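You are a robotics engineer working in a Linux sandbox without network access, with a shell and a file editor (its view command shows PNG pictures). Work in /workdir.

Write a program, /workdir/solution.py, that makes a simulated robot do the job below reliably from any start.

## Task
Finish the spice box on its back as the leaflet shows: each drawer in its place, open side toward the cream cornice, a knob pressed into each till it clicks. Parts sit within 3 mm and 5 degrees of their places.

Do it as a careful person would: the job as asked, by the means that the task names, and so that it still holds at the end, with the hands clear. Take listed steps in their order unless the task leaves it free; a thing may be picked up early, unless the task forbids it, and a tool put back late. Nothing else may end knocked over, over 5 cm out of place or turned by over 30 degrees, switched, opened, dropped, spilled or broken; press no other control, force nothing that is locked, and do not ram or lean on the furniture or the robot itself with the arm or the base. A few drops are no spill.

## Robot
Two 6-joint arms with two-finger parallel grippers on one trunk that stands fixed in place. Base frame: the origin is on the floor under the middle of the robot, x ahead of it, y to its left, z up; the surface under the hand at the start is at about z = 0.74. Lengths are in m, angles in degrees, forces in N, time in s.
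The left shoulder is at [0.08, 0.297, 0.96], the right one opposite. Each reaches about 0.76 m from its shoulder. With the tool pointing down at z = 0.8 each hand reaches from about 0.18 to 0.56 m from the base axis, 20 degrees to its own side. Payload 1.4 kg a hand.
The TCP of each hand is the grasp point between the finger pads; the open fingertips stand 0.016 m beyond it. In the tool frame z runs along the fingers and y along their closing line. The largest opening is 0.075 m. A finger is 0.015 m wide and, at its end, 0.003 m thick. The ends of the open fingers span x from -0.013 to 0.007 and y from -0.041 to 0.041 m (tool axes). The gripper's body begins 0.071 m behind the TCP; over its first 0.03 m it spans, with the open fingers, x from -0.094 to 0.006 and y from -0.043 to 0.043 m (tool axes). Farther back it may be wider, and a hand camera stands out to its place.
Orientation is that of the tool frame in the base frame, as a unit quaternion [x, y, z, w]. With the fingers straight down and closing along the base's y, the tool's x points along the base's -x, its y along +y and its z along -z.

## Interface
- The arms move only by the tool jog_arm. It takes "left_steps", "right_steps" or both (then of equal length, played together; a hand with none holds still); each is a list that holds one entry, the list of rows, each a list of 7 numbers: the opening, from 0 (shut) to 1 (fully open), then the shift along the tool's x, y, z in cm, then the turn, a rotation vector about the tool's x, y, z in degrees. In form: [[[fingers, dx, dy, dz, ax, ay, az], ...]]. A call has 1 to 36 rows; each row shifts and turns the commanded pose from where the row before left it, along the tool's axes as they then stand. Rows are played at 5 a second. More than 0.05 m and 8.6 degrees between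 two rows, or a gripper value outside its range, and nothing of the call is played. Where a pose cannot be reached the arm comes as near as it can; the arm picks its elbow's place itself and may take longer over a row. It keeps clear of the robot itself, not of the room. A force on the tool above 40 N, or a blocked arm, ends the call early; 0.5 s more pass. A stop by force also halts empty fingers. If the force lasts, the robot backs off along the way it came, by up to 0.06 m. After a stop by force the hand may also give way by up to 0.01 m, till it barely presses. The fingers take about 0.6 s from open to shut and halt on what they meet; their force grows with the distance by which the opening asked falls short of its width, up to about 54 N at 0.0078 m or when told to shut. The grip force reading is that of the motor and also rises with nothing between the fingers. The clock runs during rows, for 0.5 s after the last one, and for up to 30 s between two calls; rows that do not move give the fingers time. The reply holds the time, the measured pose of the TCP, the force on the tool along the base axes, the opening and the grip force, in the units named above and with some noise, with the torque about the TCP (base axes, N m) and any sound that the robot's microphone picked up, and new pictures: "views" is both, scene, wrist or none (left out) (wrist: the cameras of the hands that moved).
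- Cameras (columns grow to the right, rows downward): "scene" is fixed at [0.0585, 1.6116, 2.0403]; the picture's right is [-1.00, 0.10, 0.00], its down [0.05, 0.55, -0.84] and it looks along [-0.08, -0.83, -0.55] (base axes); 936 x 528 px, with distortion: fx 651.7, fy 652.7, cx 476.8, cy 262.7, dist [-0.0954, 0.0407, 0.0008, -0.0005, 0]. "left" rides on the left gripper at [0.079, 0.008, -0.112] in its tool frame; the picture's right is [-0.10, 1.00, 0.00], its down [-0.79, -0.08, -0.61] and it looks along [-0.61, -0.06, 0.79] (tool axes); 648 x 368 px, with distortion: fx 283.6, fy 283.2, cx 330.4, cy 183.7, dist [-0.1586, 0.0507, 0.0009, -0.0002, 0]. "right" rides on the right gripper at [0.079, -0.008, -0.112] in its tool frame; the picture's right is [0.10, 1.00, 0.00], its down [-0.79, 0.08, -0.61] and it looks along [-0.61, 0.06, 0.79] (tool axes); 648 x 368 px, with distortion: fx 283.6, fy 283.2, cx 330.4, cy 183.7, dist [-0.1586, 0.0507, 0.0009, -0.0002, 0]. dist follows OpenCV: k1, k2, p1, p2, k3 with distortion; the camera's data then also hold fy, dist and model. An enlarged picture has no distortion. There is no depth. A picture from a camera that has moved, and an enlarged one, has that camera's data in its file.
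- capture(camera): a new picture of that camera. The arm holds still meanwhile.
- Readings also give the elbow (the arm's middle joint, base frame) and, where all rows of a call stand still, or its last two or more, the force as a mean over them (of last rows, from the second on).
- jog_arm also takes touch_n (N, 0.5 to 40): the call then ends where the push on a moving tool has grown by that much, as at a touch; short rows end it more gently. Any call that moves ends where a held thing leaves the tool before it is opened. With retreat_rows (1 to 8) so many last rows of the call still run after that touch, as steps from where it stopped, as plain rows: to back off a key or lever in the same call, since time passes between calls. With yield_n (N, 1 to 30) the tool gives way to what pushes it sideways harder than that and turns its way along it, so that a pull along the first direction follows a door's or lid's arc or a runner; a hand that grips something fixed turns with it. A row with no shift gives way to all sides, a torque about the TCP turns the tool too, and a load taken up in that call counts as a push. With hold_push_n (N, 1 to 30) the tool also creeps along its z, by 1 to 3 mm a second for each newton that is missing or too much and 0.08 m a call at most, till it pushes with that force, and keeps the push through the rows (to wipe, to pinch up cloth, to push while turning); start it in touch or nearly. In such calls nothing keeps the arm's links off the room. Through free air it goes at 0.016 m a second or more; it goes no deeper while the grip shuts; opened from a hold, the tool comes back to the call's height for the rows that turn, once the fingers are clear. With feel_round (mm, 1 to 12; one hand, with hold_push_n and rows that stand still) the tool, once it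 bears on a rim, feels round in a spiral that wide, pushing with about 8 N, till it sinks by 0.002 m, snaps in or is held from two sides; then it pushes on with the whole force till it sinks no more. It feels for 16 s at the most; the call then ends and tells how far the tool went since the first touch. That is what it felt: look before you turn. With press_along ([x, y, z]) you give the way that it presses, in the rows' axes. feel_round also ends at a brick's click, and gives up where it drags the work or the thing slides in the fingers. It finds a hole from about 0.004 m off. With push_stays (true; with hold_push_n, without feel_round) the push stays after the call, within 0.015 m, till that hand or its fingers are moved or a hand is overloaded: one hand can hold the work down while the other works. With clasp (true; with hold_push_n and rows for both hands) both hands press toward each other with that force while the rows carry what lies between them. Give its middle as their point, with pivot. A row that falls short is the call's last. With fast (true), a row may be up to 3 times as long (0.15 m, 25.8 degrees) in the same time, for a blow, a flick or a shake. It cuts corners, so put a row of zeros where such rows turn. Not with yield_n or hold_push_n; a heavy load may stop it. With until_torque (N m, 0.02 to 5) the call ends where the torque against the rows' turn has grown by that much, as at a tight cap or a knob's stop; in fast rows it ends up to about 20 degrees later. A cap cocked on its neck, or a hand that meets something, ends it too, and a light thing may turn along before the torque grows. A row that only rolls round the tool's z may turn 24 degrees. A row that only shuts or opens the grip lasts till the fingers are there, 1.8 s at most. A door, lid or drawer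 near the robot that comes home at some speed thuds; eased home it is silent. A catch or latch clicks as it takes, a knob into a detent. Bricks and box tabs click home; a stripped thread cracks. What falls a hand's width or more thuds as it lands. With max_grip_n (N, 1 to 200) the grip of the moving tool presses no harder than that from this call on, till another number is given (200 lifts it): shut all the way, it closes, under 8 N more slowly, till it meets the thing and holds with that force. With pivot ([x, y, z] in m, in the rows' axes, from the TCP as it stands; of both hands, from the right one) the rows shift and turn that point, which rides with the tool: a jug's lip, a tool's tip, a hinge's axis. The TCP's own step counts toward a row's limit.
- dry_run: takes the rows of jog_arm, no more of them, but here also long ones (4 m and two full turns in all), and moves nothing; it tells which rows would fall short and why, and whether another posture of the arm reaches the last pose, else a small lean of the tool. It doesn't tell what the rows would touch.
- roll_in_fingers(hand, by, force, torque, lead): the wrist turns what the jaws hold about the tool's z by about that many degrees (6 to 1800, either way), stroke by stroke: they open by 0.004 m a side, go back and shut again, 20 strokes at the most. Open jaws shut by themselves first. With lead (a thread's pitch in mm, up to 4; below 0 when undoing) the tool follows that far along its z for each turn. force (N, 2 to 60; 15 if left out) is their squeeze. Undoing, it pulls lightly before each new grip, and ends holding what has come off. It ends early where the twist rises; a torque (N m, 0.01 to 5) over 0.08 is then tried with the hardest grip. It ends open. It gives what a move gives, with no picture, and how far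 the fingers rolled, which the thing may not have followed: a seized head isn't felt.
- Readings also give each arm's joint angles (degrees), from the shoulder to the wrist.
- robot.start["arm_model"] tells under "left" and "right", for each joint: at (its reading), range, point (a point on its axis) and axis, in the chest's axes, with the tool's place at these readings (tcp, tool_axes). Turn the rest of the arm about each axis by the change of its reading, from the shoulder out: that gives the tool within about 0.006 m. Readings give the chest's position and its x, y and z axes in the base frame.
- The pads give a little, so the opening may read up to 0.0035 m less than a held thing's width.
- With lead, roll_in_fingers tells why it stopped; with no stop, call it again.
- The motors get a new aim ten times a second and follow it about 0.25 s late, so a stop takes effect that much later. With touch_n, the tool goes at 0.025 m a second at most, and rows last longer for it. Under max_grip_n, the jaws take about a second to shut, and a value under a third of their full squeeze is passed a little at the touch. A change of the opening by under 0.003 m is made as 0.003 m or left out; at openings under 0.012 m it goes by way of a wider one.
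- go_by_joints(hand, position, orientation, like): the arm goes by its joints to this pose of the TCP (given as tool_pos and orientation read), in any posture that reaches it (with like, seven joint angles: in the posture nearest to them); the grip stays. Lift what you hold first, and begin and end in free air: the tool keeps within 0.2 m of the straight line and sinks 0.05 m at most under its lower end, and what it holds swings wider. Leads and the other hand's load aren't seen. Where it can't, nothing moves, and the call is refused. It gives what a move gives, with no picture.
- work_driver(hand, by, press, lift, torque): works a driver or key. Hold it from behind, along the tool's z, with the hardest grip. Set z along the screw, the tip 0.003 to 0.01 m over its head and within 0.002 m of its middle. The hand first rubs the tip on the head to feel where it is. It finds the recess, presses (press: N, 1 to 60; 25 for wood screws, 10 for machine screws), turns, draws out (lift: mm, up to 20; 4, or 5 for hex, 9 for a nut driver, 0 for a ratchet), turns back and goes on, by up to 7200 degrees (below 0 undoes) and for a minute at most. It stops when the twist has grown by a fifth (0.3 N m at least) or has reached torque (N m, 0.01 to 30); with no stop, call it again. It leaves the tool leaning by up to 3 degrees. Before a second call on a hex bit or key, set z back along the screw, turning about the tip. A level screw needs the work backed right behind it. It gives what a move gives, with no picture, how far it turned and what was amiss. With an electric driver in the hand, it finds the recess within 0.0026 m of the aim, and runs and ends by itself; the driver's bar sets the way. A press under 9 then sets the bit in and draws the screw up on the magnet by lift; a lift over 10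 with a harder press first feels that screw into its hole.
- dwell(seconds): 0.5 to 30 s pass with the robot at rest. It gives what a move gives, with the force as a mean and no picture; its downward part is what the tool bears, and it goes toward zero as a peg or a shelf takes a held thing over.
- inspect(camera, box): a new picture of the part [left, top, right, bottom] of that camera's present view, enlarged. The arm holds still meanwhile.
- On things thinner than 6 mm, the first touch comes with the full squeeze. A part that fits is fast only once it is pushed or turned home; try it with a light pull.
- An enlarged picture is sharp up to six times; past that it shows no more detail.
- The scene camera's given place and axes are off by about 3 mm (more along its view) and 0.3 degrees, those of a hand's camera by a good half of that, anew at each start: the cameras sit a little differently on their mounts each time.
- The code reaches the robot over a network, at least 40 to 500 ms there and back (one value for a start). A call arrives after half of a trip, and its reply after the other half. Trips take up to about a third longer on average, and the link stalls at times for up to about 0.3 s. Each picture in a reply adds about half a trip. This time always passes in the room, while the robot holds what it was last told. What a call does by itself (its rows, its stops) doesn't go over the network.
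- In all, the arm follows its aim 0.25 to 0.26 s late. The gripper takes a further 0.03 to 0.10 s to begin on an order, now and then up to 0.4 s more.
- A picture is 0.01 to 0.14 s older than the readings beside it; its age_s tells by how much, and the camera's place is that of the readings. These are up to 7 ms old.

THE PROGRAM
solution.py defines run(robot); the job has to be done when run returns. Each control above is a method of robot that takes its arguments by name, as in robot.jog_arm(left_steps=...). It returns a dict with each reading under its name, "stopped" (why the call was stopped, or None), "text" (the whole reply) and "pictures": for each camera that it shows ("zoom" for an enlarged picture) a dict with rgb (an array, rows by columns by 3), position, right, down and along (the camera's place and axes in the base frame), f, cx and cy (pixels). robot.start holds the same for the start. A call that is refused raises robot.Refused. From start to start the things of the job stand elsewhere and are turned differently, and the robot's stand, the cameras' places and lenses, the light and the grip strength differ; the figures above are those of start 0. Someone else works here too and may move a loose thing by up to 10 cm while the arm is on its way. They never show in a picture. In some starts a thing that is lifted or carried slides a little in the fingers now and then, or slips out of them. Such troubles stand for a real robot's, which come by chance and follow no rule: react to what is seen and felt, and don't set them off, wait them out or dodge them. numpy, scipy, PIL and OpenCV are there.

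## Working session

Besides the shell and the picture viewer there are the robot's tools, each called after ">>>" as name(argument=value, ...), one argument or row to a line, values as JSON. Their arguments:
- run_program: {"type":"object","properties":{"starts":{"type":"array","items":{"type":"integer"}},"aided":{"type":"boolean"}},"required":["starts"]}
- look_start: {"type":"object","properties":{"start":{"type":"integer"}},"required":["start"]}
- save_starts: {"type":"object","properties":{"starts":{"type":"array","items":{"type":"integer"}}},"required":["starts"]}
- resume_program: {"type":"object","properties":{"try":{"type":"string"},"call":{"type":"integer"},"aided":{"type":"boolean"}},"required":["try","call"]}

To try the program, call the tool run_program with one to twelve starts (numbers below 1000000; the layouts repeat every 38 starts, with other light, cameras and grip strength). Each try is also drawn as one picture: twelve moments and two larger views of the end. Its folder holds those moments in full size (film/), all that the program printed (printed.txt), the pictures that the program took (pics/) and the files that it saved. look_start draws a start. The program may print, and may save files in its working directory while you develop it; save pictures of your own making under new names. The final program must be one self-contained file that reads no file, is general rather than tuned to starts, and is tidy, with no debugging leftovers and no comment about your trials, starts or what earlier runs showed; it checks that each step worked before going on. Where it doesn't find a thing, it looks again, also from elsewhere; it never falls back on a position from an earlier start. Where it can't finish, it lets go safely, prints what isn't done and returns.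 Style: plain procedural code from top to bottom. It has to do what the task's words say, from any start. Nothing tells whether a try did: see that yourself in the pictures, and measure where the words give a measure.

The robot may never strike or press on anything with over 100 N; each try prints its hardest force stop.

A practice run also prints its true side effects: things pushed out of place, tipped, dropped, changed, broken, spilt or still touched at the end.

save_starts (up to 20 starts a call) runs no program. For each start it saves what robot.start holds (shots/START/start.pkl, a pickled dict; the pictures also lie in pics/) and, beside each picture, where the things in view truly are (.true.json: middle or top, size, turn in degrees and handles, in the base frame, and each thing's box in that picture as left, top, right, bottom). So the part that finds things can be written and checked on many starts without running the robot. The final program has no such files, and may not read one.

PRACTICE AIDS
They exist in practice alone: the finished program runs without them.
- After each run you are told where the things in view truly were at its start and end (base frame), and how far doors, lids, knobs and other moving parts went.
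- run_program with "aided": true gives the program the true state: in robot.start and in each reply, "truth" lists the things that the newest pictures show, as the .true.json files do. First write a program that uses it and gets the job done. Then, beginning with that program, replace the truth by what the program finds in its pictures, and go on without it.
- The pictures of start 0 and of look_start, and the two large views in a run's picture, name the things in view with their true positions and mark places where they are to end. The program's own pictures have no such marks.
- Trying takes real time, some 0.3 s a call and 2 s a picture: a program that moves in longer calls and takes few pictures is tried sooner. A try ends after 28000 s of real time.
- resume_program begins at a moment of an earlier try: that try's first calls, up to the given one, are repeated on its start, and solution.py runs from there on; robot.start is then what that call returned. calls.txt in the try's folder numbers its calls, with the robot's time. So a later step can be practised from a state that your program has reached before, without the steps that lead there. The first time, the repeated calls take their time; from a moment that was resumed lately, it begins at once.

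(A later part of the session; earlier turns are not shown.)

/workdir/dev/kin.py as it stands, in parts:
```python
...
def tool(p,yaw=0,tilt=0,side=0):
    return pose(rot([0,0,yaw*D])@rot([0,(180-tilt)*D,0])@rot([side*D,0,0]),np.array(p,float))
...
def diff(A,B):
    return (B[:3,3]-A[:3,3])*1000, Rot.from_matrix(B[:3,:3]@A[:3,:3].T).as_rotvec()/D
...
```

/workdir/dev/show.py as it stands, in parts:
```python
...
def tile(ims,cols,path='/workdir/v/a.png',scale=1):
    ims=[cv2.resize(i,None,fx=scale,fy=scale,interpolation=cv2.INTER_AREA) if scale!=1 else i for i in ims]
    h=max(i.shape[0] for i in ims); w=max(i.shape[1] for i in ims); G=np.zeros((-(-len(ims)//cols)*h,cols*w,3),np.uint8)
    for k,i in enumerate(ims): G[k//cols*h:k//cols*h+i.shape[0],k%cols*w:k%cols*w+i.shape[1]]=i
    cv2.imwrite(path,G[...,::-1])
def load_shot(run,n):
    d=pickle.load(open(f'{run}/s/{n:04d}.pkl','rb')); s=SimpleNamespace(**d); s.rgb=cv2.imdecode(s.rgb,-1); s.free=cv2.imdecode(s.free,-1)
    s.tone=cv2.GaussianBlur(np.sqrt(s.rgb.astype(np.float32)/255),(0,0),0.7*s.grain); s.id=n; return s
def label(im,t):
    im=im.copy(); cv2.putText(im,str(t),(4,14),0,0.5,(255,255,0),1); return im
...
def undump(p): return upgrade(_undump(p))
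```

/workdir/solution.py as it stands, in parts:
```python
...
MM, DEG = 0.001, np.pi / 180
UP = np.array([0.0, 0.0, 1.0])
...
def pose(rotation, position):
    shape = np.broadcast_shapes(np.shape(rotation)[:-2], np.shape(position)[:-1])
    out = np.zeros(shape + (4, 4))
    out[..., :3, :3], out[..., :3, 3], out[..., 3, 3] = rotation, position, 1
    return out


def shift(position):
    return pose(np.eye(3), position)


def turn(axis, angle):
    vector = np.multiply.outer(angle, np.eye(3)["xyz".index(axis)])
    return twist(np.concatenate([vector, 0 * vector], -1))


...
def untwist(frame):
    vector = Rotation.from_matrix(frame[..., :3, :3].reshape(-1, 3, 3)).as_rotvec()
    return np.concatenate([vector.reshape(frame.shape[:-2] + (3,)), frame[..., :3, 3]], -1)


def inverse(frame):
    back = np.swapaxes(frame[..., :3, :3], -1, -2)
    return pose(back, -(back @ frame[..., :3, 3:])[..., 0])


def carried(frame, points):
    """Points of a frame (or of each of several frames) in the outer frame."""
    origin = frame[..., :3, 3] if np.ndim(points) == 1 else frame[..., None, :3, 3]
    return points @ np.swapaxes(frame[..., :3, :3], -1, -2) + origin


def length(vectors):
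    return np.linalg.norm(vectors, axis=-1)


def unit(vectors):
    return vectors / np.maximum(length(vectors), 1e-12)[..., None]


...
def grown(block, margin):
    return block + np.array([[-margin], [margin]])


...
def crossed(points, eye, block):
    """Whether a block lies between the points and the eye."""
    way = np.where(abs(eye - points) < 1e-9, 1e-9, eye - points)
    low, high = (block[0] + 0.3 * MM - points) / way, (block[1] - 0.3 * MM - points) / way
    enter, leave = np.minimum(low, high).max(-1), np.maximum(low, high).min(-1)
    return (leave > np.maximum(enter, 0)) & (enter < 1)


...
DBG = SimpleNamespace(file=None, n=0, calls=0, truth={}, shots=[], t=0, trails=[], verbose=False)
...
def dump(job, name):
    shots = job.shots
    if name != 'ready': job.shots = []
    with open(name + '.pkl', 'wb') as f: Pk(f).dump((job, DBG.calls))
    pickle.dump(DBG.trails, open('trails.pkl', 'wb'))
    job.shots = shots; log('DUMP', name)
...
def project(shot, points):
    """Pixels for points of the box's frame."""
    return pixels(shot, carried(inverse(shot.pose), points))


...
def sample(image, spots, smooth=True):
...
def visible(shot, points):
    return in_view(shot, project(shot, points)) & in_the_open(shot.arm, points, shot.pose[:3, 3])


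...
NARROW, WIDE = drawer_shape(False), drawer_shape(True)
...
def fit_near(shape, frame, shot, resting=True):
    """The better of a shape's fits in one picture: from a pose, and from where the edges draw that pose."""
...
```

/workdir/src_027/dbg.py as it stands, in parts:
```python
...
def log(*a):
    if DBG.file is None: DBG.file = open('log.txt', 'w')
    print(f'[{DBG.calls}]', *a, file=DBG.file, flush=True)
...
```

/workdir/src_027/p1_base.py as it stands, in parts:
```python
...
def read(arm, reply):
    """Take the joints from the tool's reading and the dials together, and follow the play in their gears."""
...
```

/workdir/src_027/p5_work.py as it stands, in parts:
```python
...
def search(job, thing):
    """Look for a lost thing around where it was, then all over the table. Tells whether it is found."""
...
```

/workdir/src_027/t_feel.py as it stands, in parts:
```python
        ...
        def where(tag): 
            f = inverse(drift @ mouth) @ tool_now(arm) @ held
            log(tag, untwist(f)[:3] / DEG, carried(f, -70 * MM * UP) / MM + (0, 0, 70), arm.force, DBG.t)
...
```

```bash
cd /workdir && sed -n 1,250p src/p2_vision.py; ls runs | tr '\n' ' '
```

```text
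# ---------------------------------------------------------------- pictures and edges

def project(shot, points):
    """Pixels for points of the box's frame."""
    return pixels(shot, carried(inverse(shot.pose), points))


def pixels(lens, local):
    depth = np.maximum(local[..., 2], MM)
    x, y = local[..., 0] / depth, local[..., 1] / depth
    k1, k2, p1, p2 = lens.dist[:4]
    radius = np.minimum(x * x + y * y, 4)
    scale = 1 + k1 * radius + k2 * radius ** 2
    return np.stack([x * scale + 2 * p1 * x * y + p2 * (radius + 2 * x * x),
                     y * scale + p1 * (radius + 2 * y * y) + 2 * p2 * x * y], -1) * lens.focus + lens.centre


def sample(image, spots, smooth=True):
    if spots.size == 0:
        return np.zeros(spots.shape[:-1] + image.shape[2:], image.dtype)
    grid = np.clip(spots, -9, 4000).reshape(-1, spots.shape[-2], 2).astype(np.float32)
    values = cv2.remap(image, grid, None, cv2.INTER_LINEAR if smooth else cv2.INTER_NEAREST,
                       borderMode=cv2.BORDER_REPLICATE)
    return values.reshape(spots.shape[:-1] + image.shape[2:])


def in_view(shot, spots):
    return sample(shot.free, spots, False) > 0


def in_the_open(arm, points, eyes):
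    """Which points neither the box nor the robot's beam hides from the eyes."""
    back = inverse(arm.body)
    return ~(crossed(points, eyes, CARCASS - 4 * MM * UP) | crossed(points, eyes, CORNICE)
             | crossed(carried(back, points), carried(back, eyes), grown(BEAM, 12 * MM)))


def visible(shot, points):
    return in_view(shot, project(shot, points)) & in_the_open(shot.arm, points, shot.pose[:3, 3])


def develop(arm, picture):
    """A picture with its camera's true pose and a mask of where the hand does not cover it."""
    told = pose(Rotation.from_matrix(np.c_[picture["right"], picture["down"], picture["along"]]).as_matrix(),
                picture["position"] - arm.shoulder - arm.lens_bias)
    seat = inverse(forward(arm.joints) @ arm.mount) @ told
    shot = SimpleNamespace(arm=arm, joints=arm.joints, way=arm.way, seat=seat, rgb=picture["rgb"],
                           pose=camera_at(arm, arm.joints, arm.way) @ seat, zoom=picture["f"] / 284,
                           focus=np.array([picture["f"], picture.get("fy", picture["f"])]),
                           centre=np.array([picture["cx"], picture["cy"]]), dist=picture.get("dist", np.zeros(5)))
    shot.grain = max(1, shot.zoom / 2)
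    shot.tone = cv2.GaussianBlur(np.sqrt(shot.rgb.astype(np.float32) / 255), (0, 0), 0.7 * shot.grain)
    shot.tool = tool_now(arm)
    covered = np.zeros(shot.rgb.shape[:2], np.uint8)
    for part in hand_parts(arm.opening):
        cv2.fillConvexPoly(covered, cv2.convexHull(project(shot, carried(shot.tool, part)).astype(np.int32)), 1)
    shot.free = (cv2.distanceTransform(1 - covered, cv2.DIST_L2, 3) > 4 * shot.zoom).astype(np.uint8)
    cv2.rectangle(shot.free, (0, 0), (covered.shape[1] - 1, covered.shape[0] - 1), 0, 6)
    return shot


def photograph(job, arm, around=None):
    """A picture from a hand, whole or enlarged around some points."""
    if around is None:
        shot = develop(arm, job.robot.capture(camera=arm.name)["pictures"][arm.name])
    else:
        spots = pixels(arm.lens, carried(inverse(camera_at(arm, arm.joints, arm.way)), around))
        size = np.array(arm.lens.rgb.shape[1::-1])
        half = size / 2 * np.clip((np.ptp(spots, axis=0) / size).max(), 1 / 6, 0.7)
        centre = np.clip((spots.min(0) + spots.max(0)) / 2, half, size - half)
        box = np.r_[centre - half, centre + half].round().astype(int).tolist()
        shot = develop(arm, job.robot.inspect(camera=arm.name, box=box)["pictures"]["zoom"])
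    keep(job, shot)  #dbg
    return shot


def rectangle(low, high, z):
    ring = [(low[0], low[1], z), (high[0], low[1], z), (high[0], high[1], z), (low[0], high[1], z)]
    return [(ring[k], ring[(k + 1) % 4]) for k in range(4)]


def circle(centre, radius, count):
    """Points on a level circle, with their directions."""
    angles = np.arange(count) * 2 * np.pi / count
    outward = np.c_[np.cos(angles), np.sin(angles), 0 * angles]
    return np.c_[centre + radius * outward, np.cross(UP, outward)]


def dotted(lines, step):
    """Points along lines, with their directions."""
    dots = []
    for a, b in np.array(lines, float):
        count = max(3, int(length(b - a) / step))
        dots.append(np.c_[a + np.outer((np.arange(count) + 0.8) / (count + 0.6), b - a), [unit(b - a)] * count])
    return np.vstack(dots)


def face_lines():
    lines = rectangle(*CARCASS, 0)
    for x, y in CELLS.values():
        half = np.array([23.4, 23.3 if x > 0 else 32.5])
        lines += rectangle(((x, y) - half) * MM, ((x, y) + half) * MM, 0)
    return lines


def box_outline(with_board):
    """What gives the box's edges that an eye sees, with or without those of the board on which it lies."""
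    sides = [((CARCASS[0, 0], y, 0), (CARCASS[0, 0], y, BOARD)) for y in CARCASS[:, 1]]
    dots = [dotted(face_lines() + sides + rectangle(*CORNICE, CORNICE[1, 2])[1:2], 6 * MM),
            dotted(rectangle(*CARCASS, -75 * MM), 11 * MM)]
    if with_board:
        dots += [dotted(rectangle(*RACK, RACK[1, 2]) + rectangle(*PLANK, -75.6 * MM)
                        + rectangle((-0.09, -0.15), (0.1, 0.15), -75.6 * MM), 11 * MM)]
        dots += [circle((-0.145, 0.05 * k, RACK[1, 2]), 3.8 * MM, 8) for k in range(-3, 4)]
    dots = np.vstack(dots)
    return lambda eye: dots[~crossed(dots[:, :3], eye, CARCASS)]


BOX, BOX_AND_BOARD = box_outline(False), box_outline(True)


def edges_in(shot, frame, outline):
    """An outline's points that a picture shows: in their own frame, as pixels, and the pixels' normals."""
    dots = outline(carried(inverse(frame), shot.pose[:3, 3]))
    placed = carried(frame, np.array([dots[:, :3], dots[:, :3] + 0.1 * MM * dots[:, 3:]]))
    spots, ahead = project(shot, placed)
    shown = visible(shot, placed[0])
    return dots[shown, :3], spots[shown], unit(ahead - spots)[shown, ::-1] * (-1, 1)


def nearest_edges(shot, spots, normals, reach):
    """How far along each normal a picture's edge lies, in grains, and how strong it is."""
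    offsets = np.arange(-reach - 1, reach + 1.01, 0.5)
    across = spots[:, None] + offsets[:, None] * normals[:, None] * shot.grain
    along = (normals[:, ::-1] * (-1, 1))[:, None] * shot.grain
    profile = sum(sample(shot.tone, across + k * along) for k in (-1, 0, 1)) / 3
    slope = length(profile[:, 2:] - profile[:, :-2])
    before, peak, after = slope[:, :-2], slope[:, 1:-1], slope[:, 2:]
    merit = peak * (peak >= before) * (peak > after) * np.exp(-0.5 * (offsets[2:-2] / (0.8 * reach)) ** 2)
    best = np.arange(len(spots)), merit.argmax(1)
    bulge = np.minimum(before[best] - 2 * peak[best] + after[best], -1e-6)
    return offsets[2:-2][best[1]] + np.clip(0.25 * (before[best] - after[best]) / bulge, -0.3, 0.3), merit[best]


def fit(outline, frame, shots, stiffness, reaches):
    """Move a frame till its outline lies on the pictures' edges. Gives the frame, its firmness and the hits."""
    start, firmness, hits = frame, np.zeros((6, 6)), np.zeros(0, bool)
    for reach in reaches:
        slopes, gaps, found = [], [], []
        for shot in shots:
            points, spots, normals = edges_in(shot, frame, outline)
            if len(points):
                gap, merit = nearest_edges(shot, spots, normals, reach)
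                nudged = project(shot, carried(frame, points + 1e-5 * np.eye(3)[:, None]))
                push = ((nudged - spots) * normals).sum(-1).T / 1e-5 / shot.grain
                slopes, gaps, found = slopes + [np.c_[np.cross(points, push), push]], gaps + [gap], found + [merit]
        if not slopes:
            break
        slopes, gaps, found = np.vstack(slopes), np.concatenate(gaps), np.concatenate(found) > 0.01
        step, drift = np.zeros(6), untwist(inverse(start) @ frame)
        for scale in (0.6, 0.4, 0.25, 0.2, 0.2):
            pull = slopes.T * (found / (1 + ((gaps - slopes @ step) / (scale * reach)) ** 2))
            firmness = pull @ slopes
            step = np.linalg.solve(firmness + stiffness, pull @ gaps - stiffness @ drift)
        frame, hits = frame @ twist(step), found & (abs(gaps - slopes @ step) < 0.6)
    return SimpleNamespace(pose=frame, firmness=firmness, hits=hits.sum(), share=hits.sum() / max(len(hits), 1))


def best_slide(shot, frame, outline, reach):
    """The shift in pixels that lays an outline best on a picture's edges, and how well."""
    _, spots, normals = edges_in(shot, frame, outline)
    if len(spots) < 8:
        return np.zeros(2), 0
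    spots, normals = spots[::len(spots) // 200 + 1], normals[::len(spots) // 200 + 1]
    tone = cv2.GaussianBlur(shot.tone, (0, 0), shot.grain)
    slides = lattice((-reach, -reach), (reach, reach), 1.5) * shot.grain
    moved = spots + slides[:, None]
    change = length(sample(tone, moved + normals * shot.grain) - sample(tone, moved - normals * shot.grain))
    merit = (np.minimum(change, 0.08) * in_view(shot, moved)).mean(1)
    return slides[merit.argmax()], merit.max()


# ---------------------------------------------------------------- finding the box and learning the arms' errors

def learn(shot, firmness):
    """Let an arm learn its errors from a picture whose pose is known."""
    weight = np.linalg.inv(np.linalg.inv(firmness + np.eye(6)) + VIEW_SCATTER)
    shot.arm.sights.append((shot.joints, shot.way, shot.pose @ inverse(shot.seat), weight))
    calibrate(shot.arm)


def move_box(job, change):
    """Count all other places from where the box lies since it has been pushed."""
    log("  BOX MOVED", untwist(change) / np.r_[[DEG] * 3, [MM] * 3])  #dbg
    job.board, job.leaflet = change @ job.board, change @ job.leaflet
    job.hunches = [change @ hunch for hunch in job.hunches]
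    for thing in job.drawers + job.knobs:
        if thing.pose is not None and not over_block(middle(thing), CARCASS):
            thing.pose = change @ thing.pose
    for shot in job.shots:
        shot.pose = change @ shot.pose
    for arm in job.arms:
        arm.root, arm.body = change @ arm.root, change @ arm.body
        arm.sights = [(joints, way, change @ seen, weight) for joints, way, seen, weight in arm.sights]
    map_room(job)


def box_match(shot, outline, doubt):
    blur = 3 * np.sqrt(np.trace(doubt[3:, 3:])) / length(shot.pose[:3, 3]) * shot.focus[0] / shot.grain
    frame = np.eye(4)
    if blur > 5:
        slide = best_slide(shot, frame, outline, min(blur, 36))[0] / shot.focus[0]
        frame = shot.pose @ twist([-slide[1], slide[0], 0, 0, 0, 0]) @ inverse(shot.pose)
    return fit(outline, frame, [shot], np.linalg.inv(doubt) / 4, (5, 4, 3, 2, 2) if blur > 5 else (3, 2, 2))


def anchor(job, shot, outline, least):
    """Correct a picture's pose by the box's edges, where at least so many of their points are found."""
    doubt = camera_doubt(shot.arm, shot.joints, shot.way)
    match = box_match(shot, outline, doubt)
    if job.ready and match.share < 0.75:
        pushed = box_match(shot, outline, doubt + np.diag([0, 0, 2 * DEG, 3 * MM, 3 * MM, 0]) ** 2)
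        match = pushed if pushed.hits > 1.1 * match.hits else match
    log("  anchor", shot.arm.name, f"hits {match.hits} share {match.share:.2f}", untwist(match.pose) / np.r_[[DEG] * 3, [MM] * 3])  #dbg
    if match.hits < least or match.share < 0.5:
        return False
    camera, move = inverse(match.pose) @ shot.pose, untwist(inverse(match.pose)) * (0, 0, 1, 1, 1, 0)
    if job.ready and (length(move[3:]) > 2.5 * MM or abs(move[2]) > 1.5 * DEG):
        move_box(job, twist(move))
    shot.pose = camera
    learn(shot, match.firmness)
    return True


def find_box(shot, outline, cameras):
    """Search a picture for the box's face, from some guesses at its camera's turn. Gives the fit's firmness."""
    step = 2 * MM
    pattern = np.zeros((2, 71, 126), np.float32)
    for a, b in (np.array(face_lines())[..., :2] + (0.07, 0.125)) / step:
        cv2.line(pattern[int(a[1] == b[1])], a[::-1].round().astype(int), b[::-1].round().astype(int), 1)
    pattern = [cv2.GaussianBlur(lines, (0, 0), 1) for lines in pattern]
    plan = np.dstack([*np.meshgrid(np.arange(-0.26, 0.26, step), np.arange(-0.42, 0.42, step), indexing="ij"),
                      np.zeros((260, 420))])
    guesses = []
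    for camera in cameras:
        shot.pose = camera
        spots = project(shot, plan)
        view, shown = sample(shot.tone[..., 0].copy(), spots), in_view(shot, spots)
003_start1 004_start1 005_start1 005_start19 005_start8 006_start2 007_start2 008_start0 008_start13 008_start5 009_start1 010_start1 011_start1 012_start1 013_start1 014_start1 015_start1 016_start1 017_start1 018_start1 019_start1 020_start1 021_start1 022_start1 023_start10 023_start13 023_start19 023_start2 023_start3 023_start5 024_start19 024_start5 025_start0 025_start18 025_start19 025_start24 025_start3 025_start4 025_start5 025_start7 026_start0 026_start18 026_start19 026_start24 026_start3 026_start4 026_start5 026_start7 027_start11 027_start13 027_start16 027_start2 027_start21 027_start42 027_start6 027_start9 
```

```bash
cd /workdir/dev && cat > sd0.py <<'E'
# data set of drawer sides: (run, shot, name, pose fitted in the shot, true heading)
from show import *
import solution as S
S.DBG.file=open('/dev/null','w')
out=[]
runs=sorted(glob.glob('../runs/02[567]_start*'))[int(sys.argv[1])::2]
for run in runs:
    try: job=undump(run+'/ready.pkl')
    except Exception as e: print(run,e); continue
    ready={s.id:s for s in job.shots}; box=None; n=0
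    for f in sorted(glob.glob(run+'/s/*.pkl')):
        k=int(f[-8:-4]); d=pickle.load(open(f,'rb')); T=d['truth']
        if not T: continue
        for t in T:
            if t['name']=='spice box': box=np.array(t['centre'])-[0.013,0,-0.034]
        if box is None or k<12 or d['opening']<0.07: continue
        ds=[t for t in T if 'drawer' in t['name'] and t['tilt']==0 and abs(t['centre'][2]-0.784)<0.0015]
        if not ds: continue
        if k in ready: s=ready[k]
        else: s=load_shot(run,k); s.arm=[a for a in job.arms if a.name==s.hand][0]
        poses={t['name']:shift(np.array(t['centre'])-box+35*MM*UP)@turn('z',(t['yaw']+90)*DEG) for t in ds}
        for t in ds:
            shape=WIDE if t['size'][0]>0.05 else NARROW; P=poses[t['name']]
            if visible(s,carried(P,shape.solids[0])).sum()<6: continue
            m=fit_near(shape,P,s)
            dv=untwist(inverse(P)@m.pose)
            if length(dv[3:])>8*MM or length(dv[:3])>5*DEG: continue
            others=[(poses[o['name']],o['size'][0]>0.05) for o in ds if o is not t]
            out.append(dict(run=run,id=k,name=t['name'],wide=shape is WIDE,pose=m.pose,truth=P,share=m.share,hits=m.hits,others=others,cam=s.pose,survey=k in ready,body=s.arm.body,tint=s.arm.board_tint)); n+=1
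    print(run,n,flush=True)
pickle.dump(out,open(f'/tmp/sd{sys.argv[1]}.pkl','wb'))
E
(python3 sd0.py 0 > /tmp/sd0.txt 2>&1 &); python3 sd0.py 1; sleep 8; cat /tmp/sd0.txt
```

```text
../runs/025_start18 34
../runs/025_start24 70
../runs/025_start4 61
../runs/025_start7 45
../runs/026_start18 43
../runs/026_start24 69
../runs/026_start4 84
../runs/026_start7 55
../runs/027_start13 53
../runs/027_start2 62
../runs/027_start42 79
../runs/027_start9 77
../runs/025_start0 55
../runs/025_start19 58
../runs/025_start3 55
../runs/025_start5 64
../runs/026_start0 63
../runs/026_start19 79
../runs/026_start3 62
../runs/026_start5 86
../runs/027_start11 51
../runs/027_start16 52
../runs/027_start21 72
../runs/027_start6 90
```

```bash
cd /workdir/dev && cat > sd1.py <<'E'
from show import *
import solution as S
D=pickle.load(open('/tmp/sd0.pkl','rb'))+pickle.load(open('/tmp/sd1.pkl','rb'))
def sides(d):
    s=load_shot(d['run'],d['id']); s.pose=d['cam']; s.arm=SimpleNamespace(body=d['body'],board_tint=d['tint']); shape=WIDE if d['wide'] else NARROW
    for k,side in enumerate(shape.sides):
        F=d['pose']@side; half=shape.plate[1,1]
        y,z=np.meshgrid(np.linspace(-half,half,46),np.linspace(-12*MM,-70*MM,58)); g=carried(F,np.dstack([np.full_like(y,22.9*MM),y,z]))
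        eye=carried(inverse(F),s.pose[:3,3]); facing=unit(eye-(23*MM,0,-40*MM))[0]
        if facing<0.15: continue
        pts=g[1::4,1::4].reshape(-1,3); vis=visible(s,pts); blocked=np.zeros(len(pts),bool)
        for P,w in d['others']:
            b=inverse(P); blocked|=crossed(carried(b,pts),carried(b,s.pose[:3,3]),grown((WIDE if w else NARROW).block,2*MM))
        yield SimpleNamespace(s=s,F=F,k=k,shape=shape,eye=eye,facing=facing,vis=vis.mean(),blocked=blocked.mean(),patch=sample(s.rgb,project(s,g)),d=d,scale=s.focus[0]*MM/length(eye-(23*MM,0,-40*MM))/s.grain)
if __name__=='__main__':
    A=[]
    for d in D:
        for o in sides(d):
            o.zoom=o.s.zoom; del o.s,o.shape; A.append(o)
    pickle.dump(A,open('/tmp/sides.pkl','wb'))
    G=[o for o in A if o.vis==1 and o.blocked==0 and o.facing>0.25]
    print(len(A),len(G),sum(o.k==0 for o in G))
    rng=np.random.default_rng(0)
    op=[o for o in G if o.k==0]; cl=[o for o in G if o.k]
    ims=[o.patch for o in rng.permutation(np.array(op,object))[:90]]+[o.patch for o in rng.permutation(np.array(cl,object))[:60]]
    tile([cv2.copyMakeBorder(cv2.resize(i,None,fx=1.7,fy=1.7),2,2,2,2,0) for i in ims],15)
E
python3 sd1.py
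```

```text
1654 995 310
```

View /workdir/v/a.png

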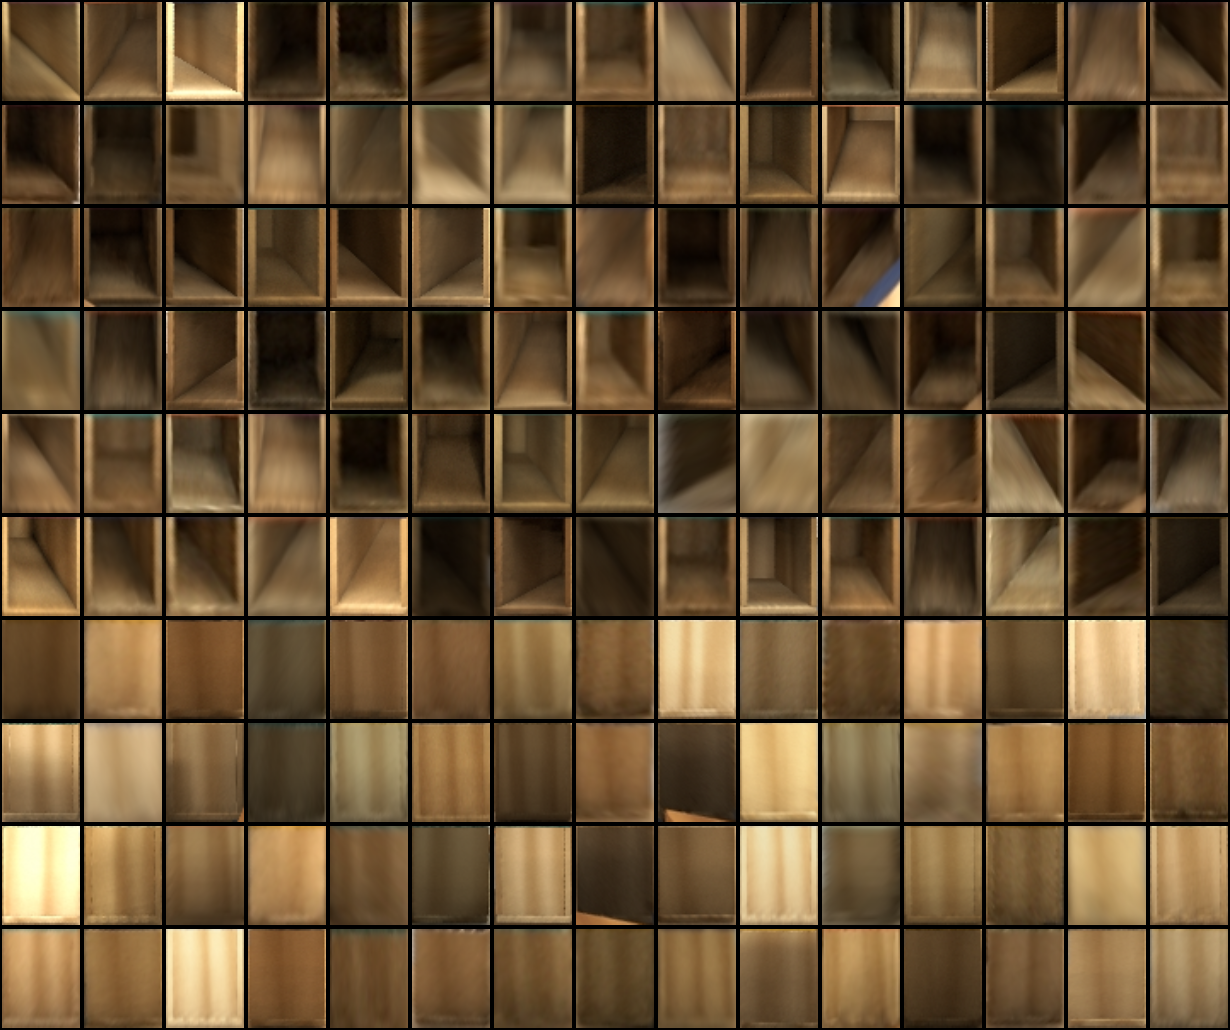

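```bash
cd /workdir/dev && cat > sd2.py <<'E'
from show import *
A=pickle.load(open('/tmp/sides.pkl','rb'))
def feats(o):
    half=(32 if o.d['wide'] else 23); L=np.log(o.patch.astype(np.float32).mean(-1)+6)
    L=cv2.GaussianBlur(L,(0,0),0.7)
    y,z=np.meshgrid(np.linspace(-half,half,46),np.linspace(-12,-70,58)); e=o.eye/MM
    inner=(abs(y)<half-5)&(z<-14.5)&(z>-65)
    cols=inner.any(0); rows=inner.any(1); C=L[rows][:,cols]; Y=y[rows][:,cols]; Z=z[rows][:,cols]
    C0=C-C.mean(0); R=C0-C0.mean(1)[:,None]
    rough=np.log(abs(R).mean()+1e-3)
    # which inner face is seen
    dy,dz,dx=Y-e[1],Z-e[2],23-e[0]
    tw=(np.sign(dy)*(half-3)-Y)/np.where(abs(dy)<1e-6,1e-6,dy); tf=np.where(dz<0,(-67-Z)/np.minimum(dz,-1e-6),1e9); tb=-43/dx+0*Y
    foot=(tf<tw)&(tf<tb)
    f=foot.astype(float); f0=f-f.mean(0)
    step=(f0*C0).sum()/((f0**2).sum()+5)
    # local edge
    g=cv2.GaussianBlur(f,(0,0),1.5); gz=np.diff(g,axis=0); cz=np.diff(C,axis=0); cz0=cz-np.median(cz)
    edge=(gz*cz0).sum()/((gz**2).sum()+0.3)
    corr=(f0*C0).sum()/np.sqrt((f0**2).sum()*(C0**2).sum()+1e-9)
    grad=np.median(C[-15:].mean(0)-C[:15].mean(0))
    rim=[np.median(L[6:45][:,abs(y[0]-s*(half-1.5))<1.0].mean(1)-L[6:45][:,abs(y[0]-s*(half-6))<1.6].mean(1)) for s in (1,-1)]
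    return dict(rough=rough,step=step,edge=edge,corr=corr,grad=grad,rim=np.mean(rim),rimmax=max(rim),rimmin=min(rim),sup=np.sqrt((f0**2).mean()))
if __name__=='__main__':
    G=[o for o in A if o.vis==1 and o.blocked==0 and o.facing>0.25]
    F=[feats(o) for o in G]; lab=np.array([o.k==0 for o in G])
    for k in F[0]:
        v=np.array([f[k] for f in F]); print(k,'open',np.percentile(v[lab],[0,2,10,50,90]).round(3),'closed',np.percentile(v[~lab],[10,50,90,98,100]).round(3))
    import matplotlib
E
python3 sd2.py 2>&1 | tail -n 12
```

```text
step open [-0.23  0.01  0.16  0.48  0.88] closed [-0.22 -0.15 -0.09 -0.06  0.45]
edge open [-0.31 -0.23 -0.08  0.19  0.61] closed [-0.03 -0.01  0.02  0.03  0.09]
corr open [-0.76  0.01  0.25  0.66  0.88] closed [-0.78 -0.66 -0.29 -0.18  0.31]
grad open [-0.24 -0.01  0.2   0.58  1.03] closed [-0.31 -0.22 -0.14 -0.09  0.58]
rim open [-0.01  0.12  0.29  0.64  0.97] closed [-0.06  0.01  0.12  0.19  0.26]
rimmax open [-0.    0.23  0.37  0.8   1.19] closed [-0.03  0.06  0.19  0.27  0.31]
rimmin open [-0.11 -0.04  0.08  0.44  0.81] closed [-0.14 -0.04  0.06  0.17  0.23]
sup open [0.11 0.15 0.25 0.41 0.48] closed [0.19 0.4  0.46 0.49 0.5 ]
Traceback (most recent call last):
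  File "/workdir/dev/sd2.py", line 29, in <module>
    import matplotlib
ModuleNotFoundError: No module named 'matplotlib'
```

```bash
cd /workdir/dev && cat > sd3.py <<'E'
from sd2 import *
from scipy.optimize import minimize
G=[o for o in A if o.vis==1 and o.blocked==0 and o.facing>0.25]
F=[feats(o) for o in G]; lab=np.array([o.k==0 for o in G])
def lr(keys):
    X=np.array([[f[k] for k in keys]+[1] for f in F]); s=2*lab-1
    w=minimize(lambda w:np.logaddexp(0,-s*(X@w)).sum()+0.02*(w[:-1]**2).sum(),np.zeros(X.shape[1])).x
    v=X@w; print(keys,w,'loss',np.logaddexp(0,-s*v).sum().round(1),'open',np.sort(v[lab])[:8],'closed',np.sort(v[~lab])[-8:]); return v
for k in (['rough'],['step'],['rim'],['step','rim'],['grad','rim'],['grad','rimmax'],['step','rimmax'],['rough','step','rim'],['rough','grad','rim'],['rough','step','rimmax']): v=lr(k)
v=lr(['rough','grad','rimmax'])
i=np.argsort(np.where(lab,v,99))[:12]; j=np.argsort(np.where(lab,99,-v))[:12]
tile([label(cv2.resize(G[k].patch,None,fx=2.4,fy=2.4),f'{v[k]:.1f} {G[k].facing:.2f}') for k in np.r_[i,j]],12)
for k in np.r_[i,j]: print(G[k].d['run'][8:],G[k].d['id'],G[k].d['name'][:6],G[k].k,f"f{G[k].facing:.2f} z{G[k].zoom:.1f} sc{G[k].scale:.2f} sh{G[k].d['share']:.2f}",{a:round(float(b),2) for a,b in F[k].items() if a in('rough','step','grad','rimmax')})
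E
python3 sd3.py
```

```text
['rough'] [ 7.55 23.74] loss 48.4 open [-1.21 -0.9  -0.83 -0.82 -0.31 -0.29 -0.25 -0.22] closed [0.11 1.19 2.18 2.27 2.31 2.43 5.33 7.38]
['step'] [23.49 -1.02] loss 52.1 open [-6.39 -5.56 -1.71 -1.61 -1.55 -0.92 -0.75 -0.56] closed [-2.23 -1.87 -1.78 -1.6  -1.3  -1.3  -1.1   9.51]
['rim'] [22.06 -4.99] loss 76.4 open [-5.29 -5.25 -4.82 -3.04 -2.63 -2.5  -2.3  -2.02] closed [-0.47 -0.45 -0.17 -0.04  0.15  0.16  0.18  0.81]
['step', 'rim'] [15.88 12.25 -2.85] loss 32.1 open [-4.51 -3.98 -1.47 -1.26 -1.14 -0.97 -0.97 -0.66] closed [-2.34 -2.32 -2.19 -2.01 -2.   -2.   -1.87  4.38]
['grad', 'rim'] [14.25 11.69 -2.15] loss 35.1 open [-3.72 -2.8  -2.1  -1.69 -1.69 -1.53 -1.07 -0.89] closed [-2.29 -2.2  -1.89 -1.89 -1.8  -1.77 -1.61  6.2 ]
['grad', 'rimmax'] [13.21 11.82 -3.23] loss 30.6 open [-3.05 -2.56 -2.56 -2.43 -2.   -1.29 -0.57 -0.24] closed [-2.45 -2.44 -2.44 -2.43 -2.39 -1.26 -0.94  4.7 ]
['step', 'rimmax'] [15.29 12.22 -3.78] loss 28.5 open [-3.25 -3.05 -2.01 -1.97 -1.4  -0.93 -0.83 -0.3 ] closed [-2.74 -2.71 -2.61 -2.55 -2.44 -1.36 -1.15  3.39]
['rough', 'step', 'rim'] [ 4.8   6.   10.6  13.18] loss 17.3 open [-0.92 -0.69 -0.55 -0.12 -0.08  0.62  0.93  1.05] closed [-2.13 -1.88 -1.6  -1.19 -0.8  -0.65  0.73  5.56]
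['rough', 'grad', 'rim'] [ 4.77  4.85 10.03 13.22] loss 17.9 open [-1.12 -0.79 -0.61 -0.43  0.57  0.81  1.03  1.03] closed [-1.89 -1.87 -1.85 -1.07 -1.01 -0.9   1.39  5.78]
['rough', 'step', 'rimmax'] [ 4.55  6.61 10.18 11.73] loss 16.2 open [-1.01 -0.64 -0.63 -0.39  0.1   0.32  1.34  1.52] closed [-2.16 -2.13 -2.06 -1.58 -1.48 -0.68  0.72  5.08]
['rough', 'grad', 'rimmax'] [ 4.5   5.22  9.65 11.75] loss 17.0 open [-1.3  -1.2  -0.67  0.24  0.33  0.56  1.22  1.41] closed [-2.33 -2.22 -1.86 -1.86 -1.73 -0.53  1.38  5.24]
025_start5 38 cream  0 f0.26 z1.0 sc0.63 sh0.75 {'rough': -3.0, 'step': 0.09, 'grad': 0.04, 'rimmax': 0.03}
026_start5 38 cream  0 f0.26 z1.0 sc0.63 sh0.81 {'rough': -2.89, 'step': 0.12, 'grad': 0.01, 'rimmax': -0.0}
027_start11 38 teal s 0 f0.31 z1.0 sc0.52 sh0.90 {'rough': -3.18, 'step': 0.0, 'grad': -0.06, 'rimmax': 0.23}
027_start2 42 orange 0 f0.73 z1.0 sc0.43 sh0.64 {'rough': -3.31, 'step': 0.16, 'grad': 0.18, 'rimmax': 0.26}
025_start4 44 yellow 0 f0.30 z1.0 sc0.60 sh0.61 {'rough': -2.96, 'step': -0.23, 'grad': -0.24, 'rimmax': 0.33}
025_start3 62 purple 0 f0.40 z1.0 sc1.03 sh0.68 {'rough': -3.19, 'step': 0.05, 'grad': 0.28, 'rimmax': 0.18}
027_start2 338 orange 0 f0.65 z1.0 sc0.71 sh0.86 {'rough': -3.09, 'step': 0.1, 'grad': 0.11, 'rimmax': 0.3}
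025_start18 40 cream  0 f0.40 z1.0 sc0.44 sh0.89 {'rough': -2.85, 'step': 0.02, 'grad': -0.01, 'rimmax': 0.27}
026_start18 40 cream  0 f0.40 z1.0 sc0.44 sh0.89 {'rough': -2.78, 'step': 0.03, 'grad': -0.02, 'rimmax': 0.24}
026_start4 44 yellow 0 f0.29 z1.0 sc0.60 sh0.54 {'rough': -2.64, 'step': -0.19, 'grad': -0.18, 'rimmax': 0.3}
026_start4 58 teal s 0 f0.39 z1.0 sc0.63 sh0.52 {'rough': -2.8, 'step': 0.21, 'grad': 0.15, 'rimmax': 0.23}
025_start4 58 teal s 0 f0.40 z1.0 sc0.63 sh0.53 {'rough': -2.88, 'step': 0.17, 'grad': 0.1, 'rimmax': 0.31}
027_start21 225 yellow 2 f0.30 z1.7 sc2.44 sh0.68 {'rough': -2.17, 'step': 0.45, 'grad': 0.58, 'rimmax': 0.03}
027_start16 183 yellow 2 f0.59 z2.8 sc2.01 sh0.73 {'rough': -2.44, 'step': -0.08, 'grad': 0.01, 'rimmax': 0.06}
026_start3 195 yellow 2 f0.57 z2.5 sc2.15 sh0.76 {'rough': -2.99, 'step': -0.09, 'grad': -0.1, 'rimmax': 0.18}
026_start4 42 yellow 1 f0.71 z1.0 sc0.61 sh0.19 {'rough': -2.85, 'step': -0.13, 'grad': -0.23, 'rimmax': 0.06}
027_start16 181 yellow 2 f0.66 z2.2 sc2.24 sh0.72 {'rough': -2.82, 'step': -0.2, 'grad': -0.23, 'rimmax': 0.03}
025_start4 42 yellow 1 f0.70 z1.0 sc0.62 sh0.16 {'rough': -2.86, 'step': -0.14, 'grad': -0.25, 'rimmax': 0.06}
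027_start42 117 teal s 3 f0.37 z1.8 sc2.50 sh0.66 {'rough': -3.57, 'step': -0.06, 'grad': -0.09, 'rimmax': 0.27}
025_start24 23 blue s 2 f0.84 z1.0 sc0.56 sh0.86 {'rough': -3.38, 'step': -0.17, 'grad': -0.27, 'rimmax': 0.27}
027_start16 183 yellow 3 f0.29 z2.8 sc1.96 sh0.73 {'rough': -2.84, 'step': -0.25, 'grad': -0.35, 'rimmax': 0.02}
025_start3 183 yellow 1 f0.55 z1.9 sc2.59 sh0.73 {'rough': -3.23, 'step': -0.01, 'grad': -0.09, 'rimmax': 0.05}
026_start5 62 green  3 f0.39 z1.0 sc0.97 sh0.43 {'rough': -3.47, 'step': -0.02, 'grad': -0.05, 'rimmax': 0.13}
026_start18 31 teal s 3 f0.35 z1.0 sc0.80 sh0.83 {'rough': -3.38, 'step': -0.15, 'grad': -0.23, 'rimmax': 0.17}
```

View /workdir/v/a.png

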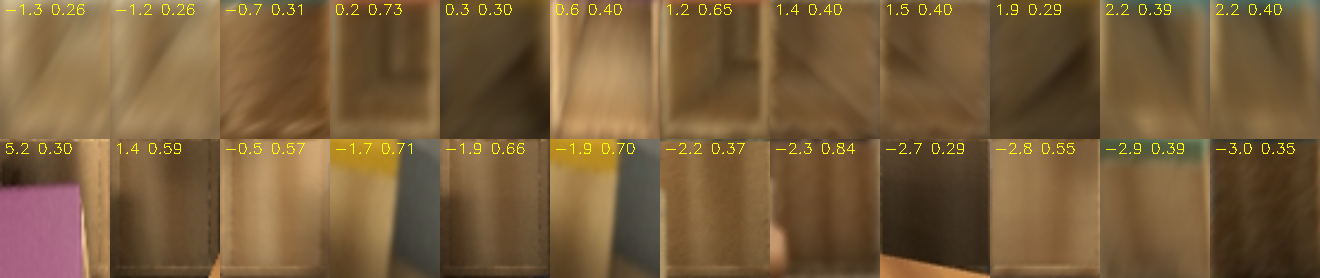

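```bash
cd /workdir/dev && cat > jumps.py <<'E'
import sys,glob,pickle,re,numpy as np
for run in sorted(glob.glob('../runs/02[5-9]_start*')):
    log=open(run+'/log.txt').read(); ready=re.search(r'\[(\d+)\] DUMP ready',log)
    if not ready: continue
    first={}
    for m in re.finditer(r'\[(\d+)\] MOVE (\w+)',log): first.setdefault(m[2],int(m[1]))
    last={}; out=[]; kn=[]
    for f in sorted(glob.glob(run+'/s/*.pkl')):
        k=int(f[-8:-4]); T=pickle.load(open(f,'rb'))['truth']
        for t in T or []:
            c=np.array(t['centre'])
            if 'drawer' in t['name']:
                n=t['name'].split()[0]
                if n in last and np.linalg.norm(c-last[n][1])>0.015 and k<first.get(n,9999)+4: out.append(f"{n} {last[n][0]}->{k} {np.linalg.norm(c-last[n][1])*1000:.0f}mm (move {first.get(n)})")
                last[n]=(k,c)
            elif 'knob' in t['name'] and k<first.get('knob',9999):
                if not any(np.linalg.norm(c-q)<0.012 for _,q in kn): kn.append((k,c))
    print(run[8:],'ready',ready[1],out,'knobs',len(kn),[k for k,_ in kn if k>20], 'LOSTk',re.findall(r'\[(\d+)\]   LOST knob',log)[:4])
E
python3 jumps.py
```

```text
025_start0 ready 70 [] knobs 7 [] LOSTk []
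025_start18 ready 70 [] knobs 7 [] LOSTk []
025_start19 ready 74 [] knobs 7 [] LOSTk []
025_start24 ready 74 [] knobs 7 [] LOSTk ['657', '674', '688', '702']
025_start3 ready 68 [] knobs 7 [] LOSTk []
025_start4 ready 74 [] knobs 7 [] LOSTk []
025_start5 ready 68 ['purple 56->58 76mm (move None)'] knobs 7 [] LOSTk []
025_start7 ready 68 [] knobs 7 [] LOSTk []
026_start0 ready 72 [] knobs 7 [] LOSTk []
026_start18 ready 68 [] knobs 7 [] LOSTk []
026_start19 ready 73 ['green 136->139 66mm (move 136)'] knobs 7 [] LOSTk []
026_start24 ready 78 [] knobs 7 [] LOSTk ['804']
026_start3 ready 68 [] knobs 7 [] LOSTk []
026_start4 ready 76 [] knobs 7 [] LOSTk ['348', '356', '366', '376']
026_start5 ready 70 ['purple 296->298 92mm (move 296)'] knobs 7 [] LOSTk []
026_start7 ready 66 [] knobs 7 [] LOSTk ['534']
027_start11 ready 68 ['orange 179->187 58mm (move 254)'] knobs 7 [] LOSTk []
027_start13 ready 66 [] knobs 7 [] LOSTk []
027_start16 ready 70 [] knobs 7 [] LOSTk []
027_start2 ready 68 [] knobs 7 [] LOSTk []
027_start21 ready 68 ['purple 62->64 93mm (move None)', 'purple 202->217 186mm (move None)'] knobs 7 [] LOSTk []
027_start42 ready 80 [] knobs 7 [] LOSTk []
027_start6 ready 72 [] knobs 7 [] LOSTk []
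027_start9 ready 72 [] knobs 7 [] LOSTk []
```

```bash
cd /workdir/dev && cat > skew.py <<'E'
from show import *
import re
for run in sorted(glob.glob('../runs/027_start*')):
    L=open(run+'/log.txt').read().split('\n'); job=undump(run+'/ready.pkl')
    for i,l in enumerate(L):
        m=re.match(r'\[(\d+)\] MOVE knob (\w+) cost ([\d.]+) to (\w+).*tilt ([\d.]+) ([\d.]+)',l)
        if not m or m[4]=='None': continue
        blk=[]
        for x in L[i+1:]:
            if 'MOVE k' in x or 'RESULT' in x: break
            blk.append(x)
        held=[x for x in blk if 'held knob' in x]; see=[x for x in blk if 'see knob' in x]; pegs=[x for x in blk if ' peg ' in x]
        if not held or not see: continue
        hits=int(re.search(r'hits (\d+)',held[0])[1]); k0=int(re.match(r'\[(\d+)',see[0])[1]); k1=int(re.match(r'\[(\d+)',held[0])[1])
        ch=np.array(re.search(r'share \S+ \[(.*?)\]',see[0])[1].split(),float); pos=np.array(re.findall(r'\[(.*?)\]',see[0])[-1].split(),float)*MM
        s=load_shot(run,k0); h=load_shot(run,k1); arm=[a for a in job.arms if a.name==s.hand][0]
        base=carried(inverse(arm.body),pos)
        t=min([t for t in s.truth if 'knob' in t['name']],key=lambda t:length(np.array(t['centre'])[:2]-base[:2]))
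        th=max([t for t in h.truth if 'knob' in t['name']],key=lambda t:t['centre'][2])
        y=s.tool[:3,1]; hy=np.arctan2(y[1],y[0])/DEG
        view=np.arccos(abs(unit(s.pose[:3,3]-pos)@np.array([np.cos((t['yaw']-90)*DEG)*.97,np.sin((t['yaw']-90)*DEG)*.97,0.24])))/DEG
        print(run[8:],m[1],'tilts',m[5],m[6],'hits',hits,'yawdiff',round((t['yaw']-hy+90)%180-90,1),'see',ch[:2],'held tilt',th['tilt'],'tries',len(pegs))
E
python3 skew.py | sort -k7 -n
```

```text
027_start16 598 tilts 24.0 52.0 hits 22 yawdiff 57.0 see [ 1.16 -0.73] held tilt 3 tries 1
027_start11 587 tilts 42.0 33.0 hits 23 yawdiff -57.4 see [-2.51  1.83] held tilt 4 tries 1
027_start13 468 tilts 42.0 34.0 hits 23 yawdiff -59.2 see [ 1.52 11.85] held tilt 7 tries 8
027_start2 484 tilts 26.0 49.0 hits 23 yawdiff 60.9 see [ 1.22 -2.65] held tilt 2 tries 1
027_start21 567 tilts 42.0 35.0 hits 23 yawdiff -58.2 see [3.56 7.64] held tilt 4 tries 1
027_start42 367 tilts 18.0 54.0 hits 23 yawdiff -54.7 see [ 0.41 -4.16] held tilt 0 tries 1
027_start2 616 tilts 27.0 52.0 hits 24 yawdiff -59.8 see [-0.56  0.1 ] held tilt 2 tries 1
027_start16 451 tilts 32.0 46.0 hits 26 yawdiff 60.9 see [ 0.22 -0.43] held tilt 2 tries 3
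027_start13 729 tilts 48.0 28.0 hits 28 yawdiff -65.1 see [0.51 4.35] held tilt 12 tries 8
027_start21 443 tilts 48.0 29.0 hits 30 yawdiff -56.7 see [-5.55 11.24] held tilt 6 tries 8
027_start11 470 tilts 17.0 62.0 hits 32 yawdiff 53.8 see [ 0.68 -2.09] held tilt 2 tries 3
027_start13 595 tilts 48.0 28.0 hits 32 yawdiff -65.1 see [0.25 3.98] held tilt 9 tries 8
027_start13 863 tilts 48.0 28.0 hits 32 yawdiff -36.3 see [-2.38  5.34] held tilt 10 tries 8
027_start13 985 tilts 48.0 28.0 hits 32 yawdiff -33.4 see [-0.09  3.23] held tilt 7 tries 8
027_start42 657 tilts 36.0 40.0 hits 32 yawdiff -16.5 see [-0.12 -0.66] held tilt 1 tries 1
027_start6 818 tilts 48.0 28.0 hits 32 yawdiff -56.9 see [-1.01  3.24] held tilt 2 tries 3
027_start9 632 tilts 48.0 28.0 hits 32 yawdiff 55.7 see [0.08 3.03] held tilt 2 tries 6
027_start16 638 tilts 36.0 40.0 hits 33 yawdiff 58.1 see [0.66 0.97] held tilt 2 tries 2
027_start21 762 tilts 48.0 28.0 hits 33 yawdiff 57.5 see [0.9  2.37] held tilt 1 tries 1
027_start6 899 tilts 48.0 28.0 hits 33 yawdiff 56.3 see [1.56 3.26] held tilt 2 tries 4
027_start9 448 tilts 36.0 36.0 hits 35 yawdiff 57.5 see [0.24 0.27] held tilt 1 tries 1
027_start42 324 tilts 17.0 64.0 hits 36 yawdiff 73.7 see [-0.29 -0.1 ] held tilt 2 tries 1
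027_start9 532 tilts 18.0 62.0 hits 36 yawdiff -59.7 see [-1.56  3.84] held tilt 0 tries 1
027_start16 365 tilts 18.0 57.0 hits 39 yawdiff -57.7 see [-0.75 -1.11] held tilt 1 tries 1
027_start2 740 tilts 30.0 46.0 hits 66 yawdiff -56.6 see [ 0.06 -0.53] held tilt 0 tries 1
027_start21 711 tilts 32.0 45.0 hits 68 yawdiff -60.4 see [ 0.93 -2.59] held tilt 0 tries 1
027_start16 508 tilts 24.0 52.0 hits 70 yawdiff 57.9 see [ 1.6  -0.41] held tilt 1 tries 3
027_start42 472 tilts 30.0 46.0 hits 70 yawdiff -57.5 see [0.41 0.92] held tilt 0 tries 1
027_start16 410 tilts 18.0 56.0 hits 71 yawdiff -58.0 see [-0.02  0.35] held tilt 0 tries 1
027_start9 408 tilts 30.0 46.0 hits 71 yawdiff 6.8 see [ 0.49 -1.09] held tilt 0 tries 1
027_start11 626 tilts 30.0 46.0 hits 72 yawdiff -55.5 see [0.65 0.19] held tilt 2 tries 1
027_start2 438 tilts 14.0 70.0 hits 72 yawdiff 10.5 see [1.01 2.97] held tilt 0 tries 1
027_start21 670 tilts 30.0 44.0 hits 72 yawdiff -57.0 see [ 0.04 -1.74] held tilt 0 tries 1
027_start6 987 tilts 32.0 46.0 hits 72 yawdiff -60.5 see [-0.33 -0.29] held tilt 1 tries 1
027_start9 570 tilts 24.0 52.0 hits 72 yawdiff -57.5 see [-0.36  0.39] held tilt 3 tries 1
027_start11 545 tilts 18.0 56.0 hits 73 yawdiff -57.7 see [-0.33 -1.03] held tilt 1 tries 1
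027_start11 660 tilts 17.0 64.0 hits 73 yawdiff 59.8 see [0.52 1.71] held tilt 2 tries 1
027_start2 659 tilts 30.0 43.0 hits 73 yawdiff -57.8 see [-0.51 -5.36] held tilt 0 tries 3
027_start9 495 tilts 30.0 45.0 hits 73 yawdiff 57.7 see [ 0.99 -2.23] held tilt 0 tries 1
027_start11 432 tilts 30.0 47.0 hits 75 yawdiff 56.2 see [-0.86  0.86] held tilt 1 tries 1
027_start2 532 tilts 12.0 64.0 hits 76 yawdiff -55.6 see [-0.56  0.44] held tilt 2 tries 1
027_start2 581 tilts 18.0 60.0 hits 77 yawdiff -54.3 see [1.07 2.61] held tilt 2 tries 1
027_start21 627 tilts 30.0 46.0 hits 77 yawdiff 56.8 see [-0.18 -0.9 ] held tilt 0 tries 1
027_start42 593 tilts 30.0 46.0 hits 78 yawdiff 14.4 see [ 0.07 -0.93] held tilt 0 tries 1
027_start6 691 tilts 30.0 46.0 hits 78 yawdiff 56.5 see [ 0.58 -0.48] held tilt 0 tries 1
027_start16 558 tilts 30.0 46.0 hits 79 yawdiff 56.7 see [-0.59 -0.24] held tilt 1 tries 1
027_start6 1021 tilts 30.0 45.0 hits 79 yawdiff 57.9 see [ 0.97 -0.06] held tilt 1 tries 1
027_start6 648 tilts 22.0 58.0 hits 79 yawdiff 60.5 see [-0.35 -0.63] held tilt 2 tries 1
027_start13 421 tilts 30.0 46.0 hits 81 yawdiff -79.5 see [-0.19 -0.73] held tilt 2 tries 1
027_start42 408 tilts 30.0 44.0 hits 81 yawdiff 58.2 see [ 0.78 -1.83] held tilt 0 tries 1
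027_start9 734 tilts 21.0 52.0 hits 81 yawdiff 62.4 see [ 1.29 -4.23] held tilt 0 tries 1
027_start11 394 tilts 30.0 46.0 hits 83 yawdiff 57.0 see [ 0.43 -0.19] held tilt 1 tries 1
027_start42 533 tilts 12.0 64.0 hits 83 yawdiff 58.1 see [-0.16  1.28] held tilt 1 tries 1
```

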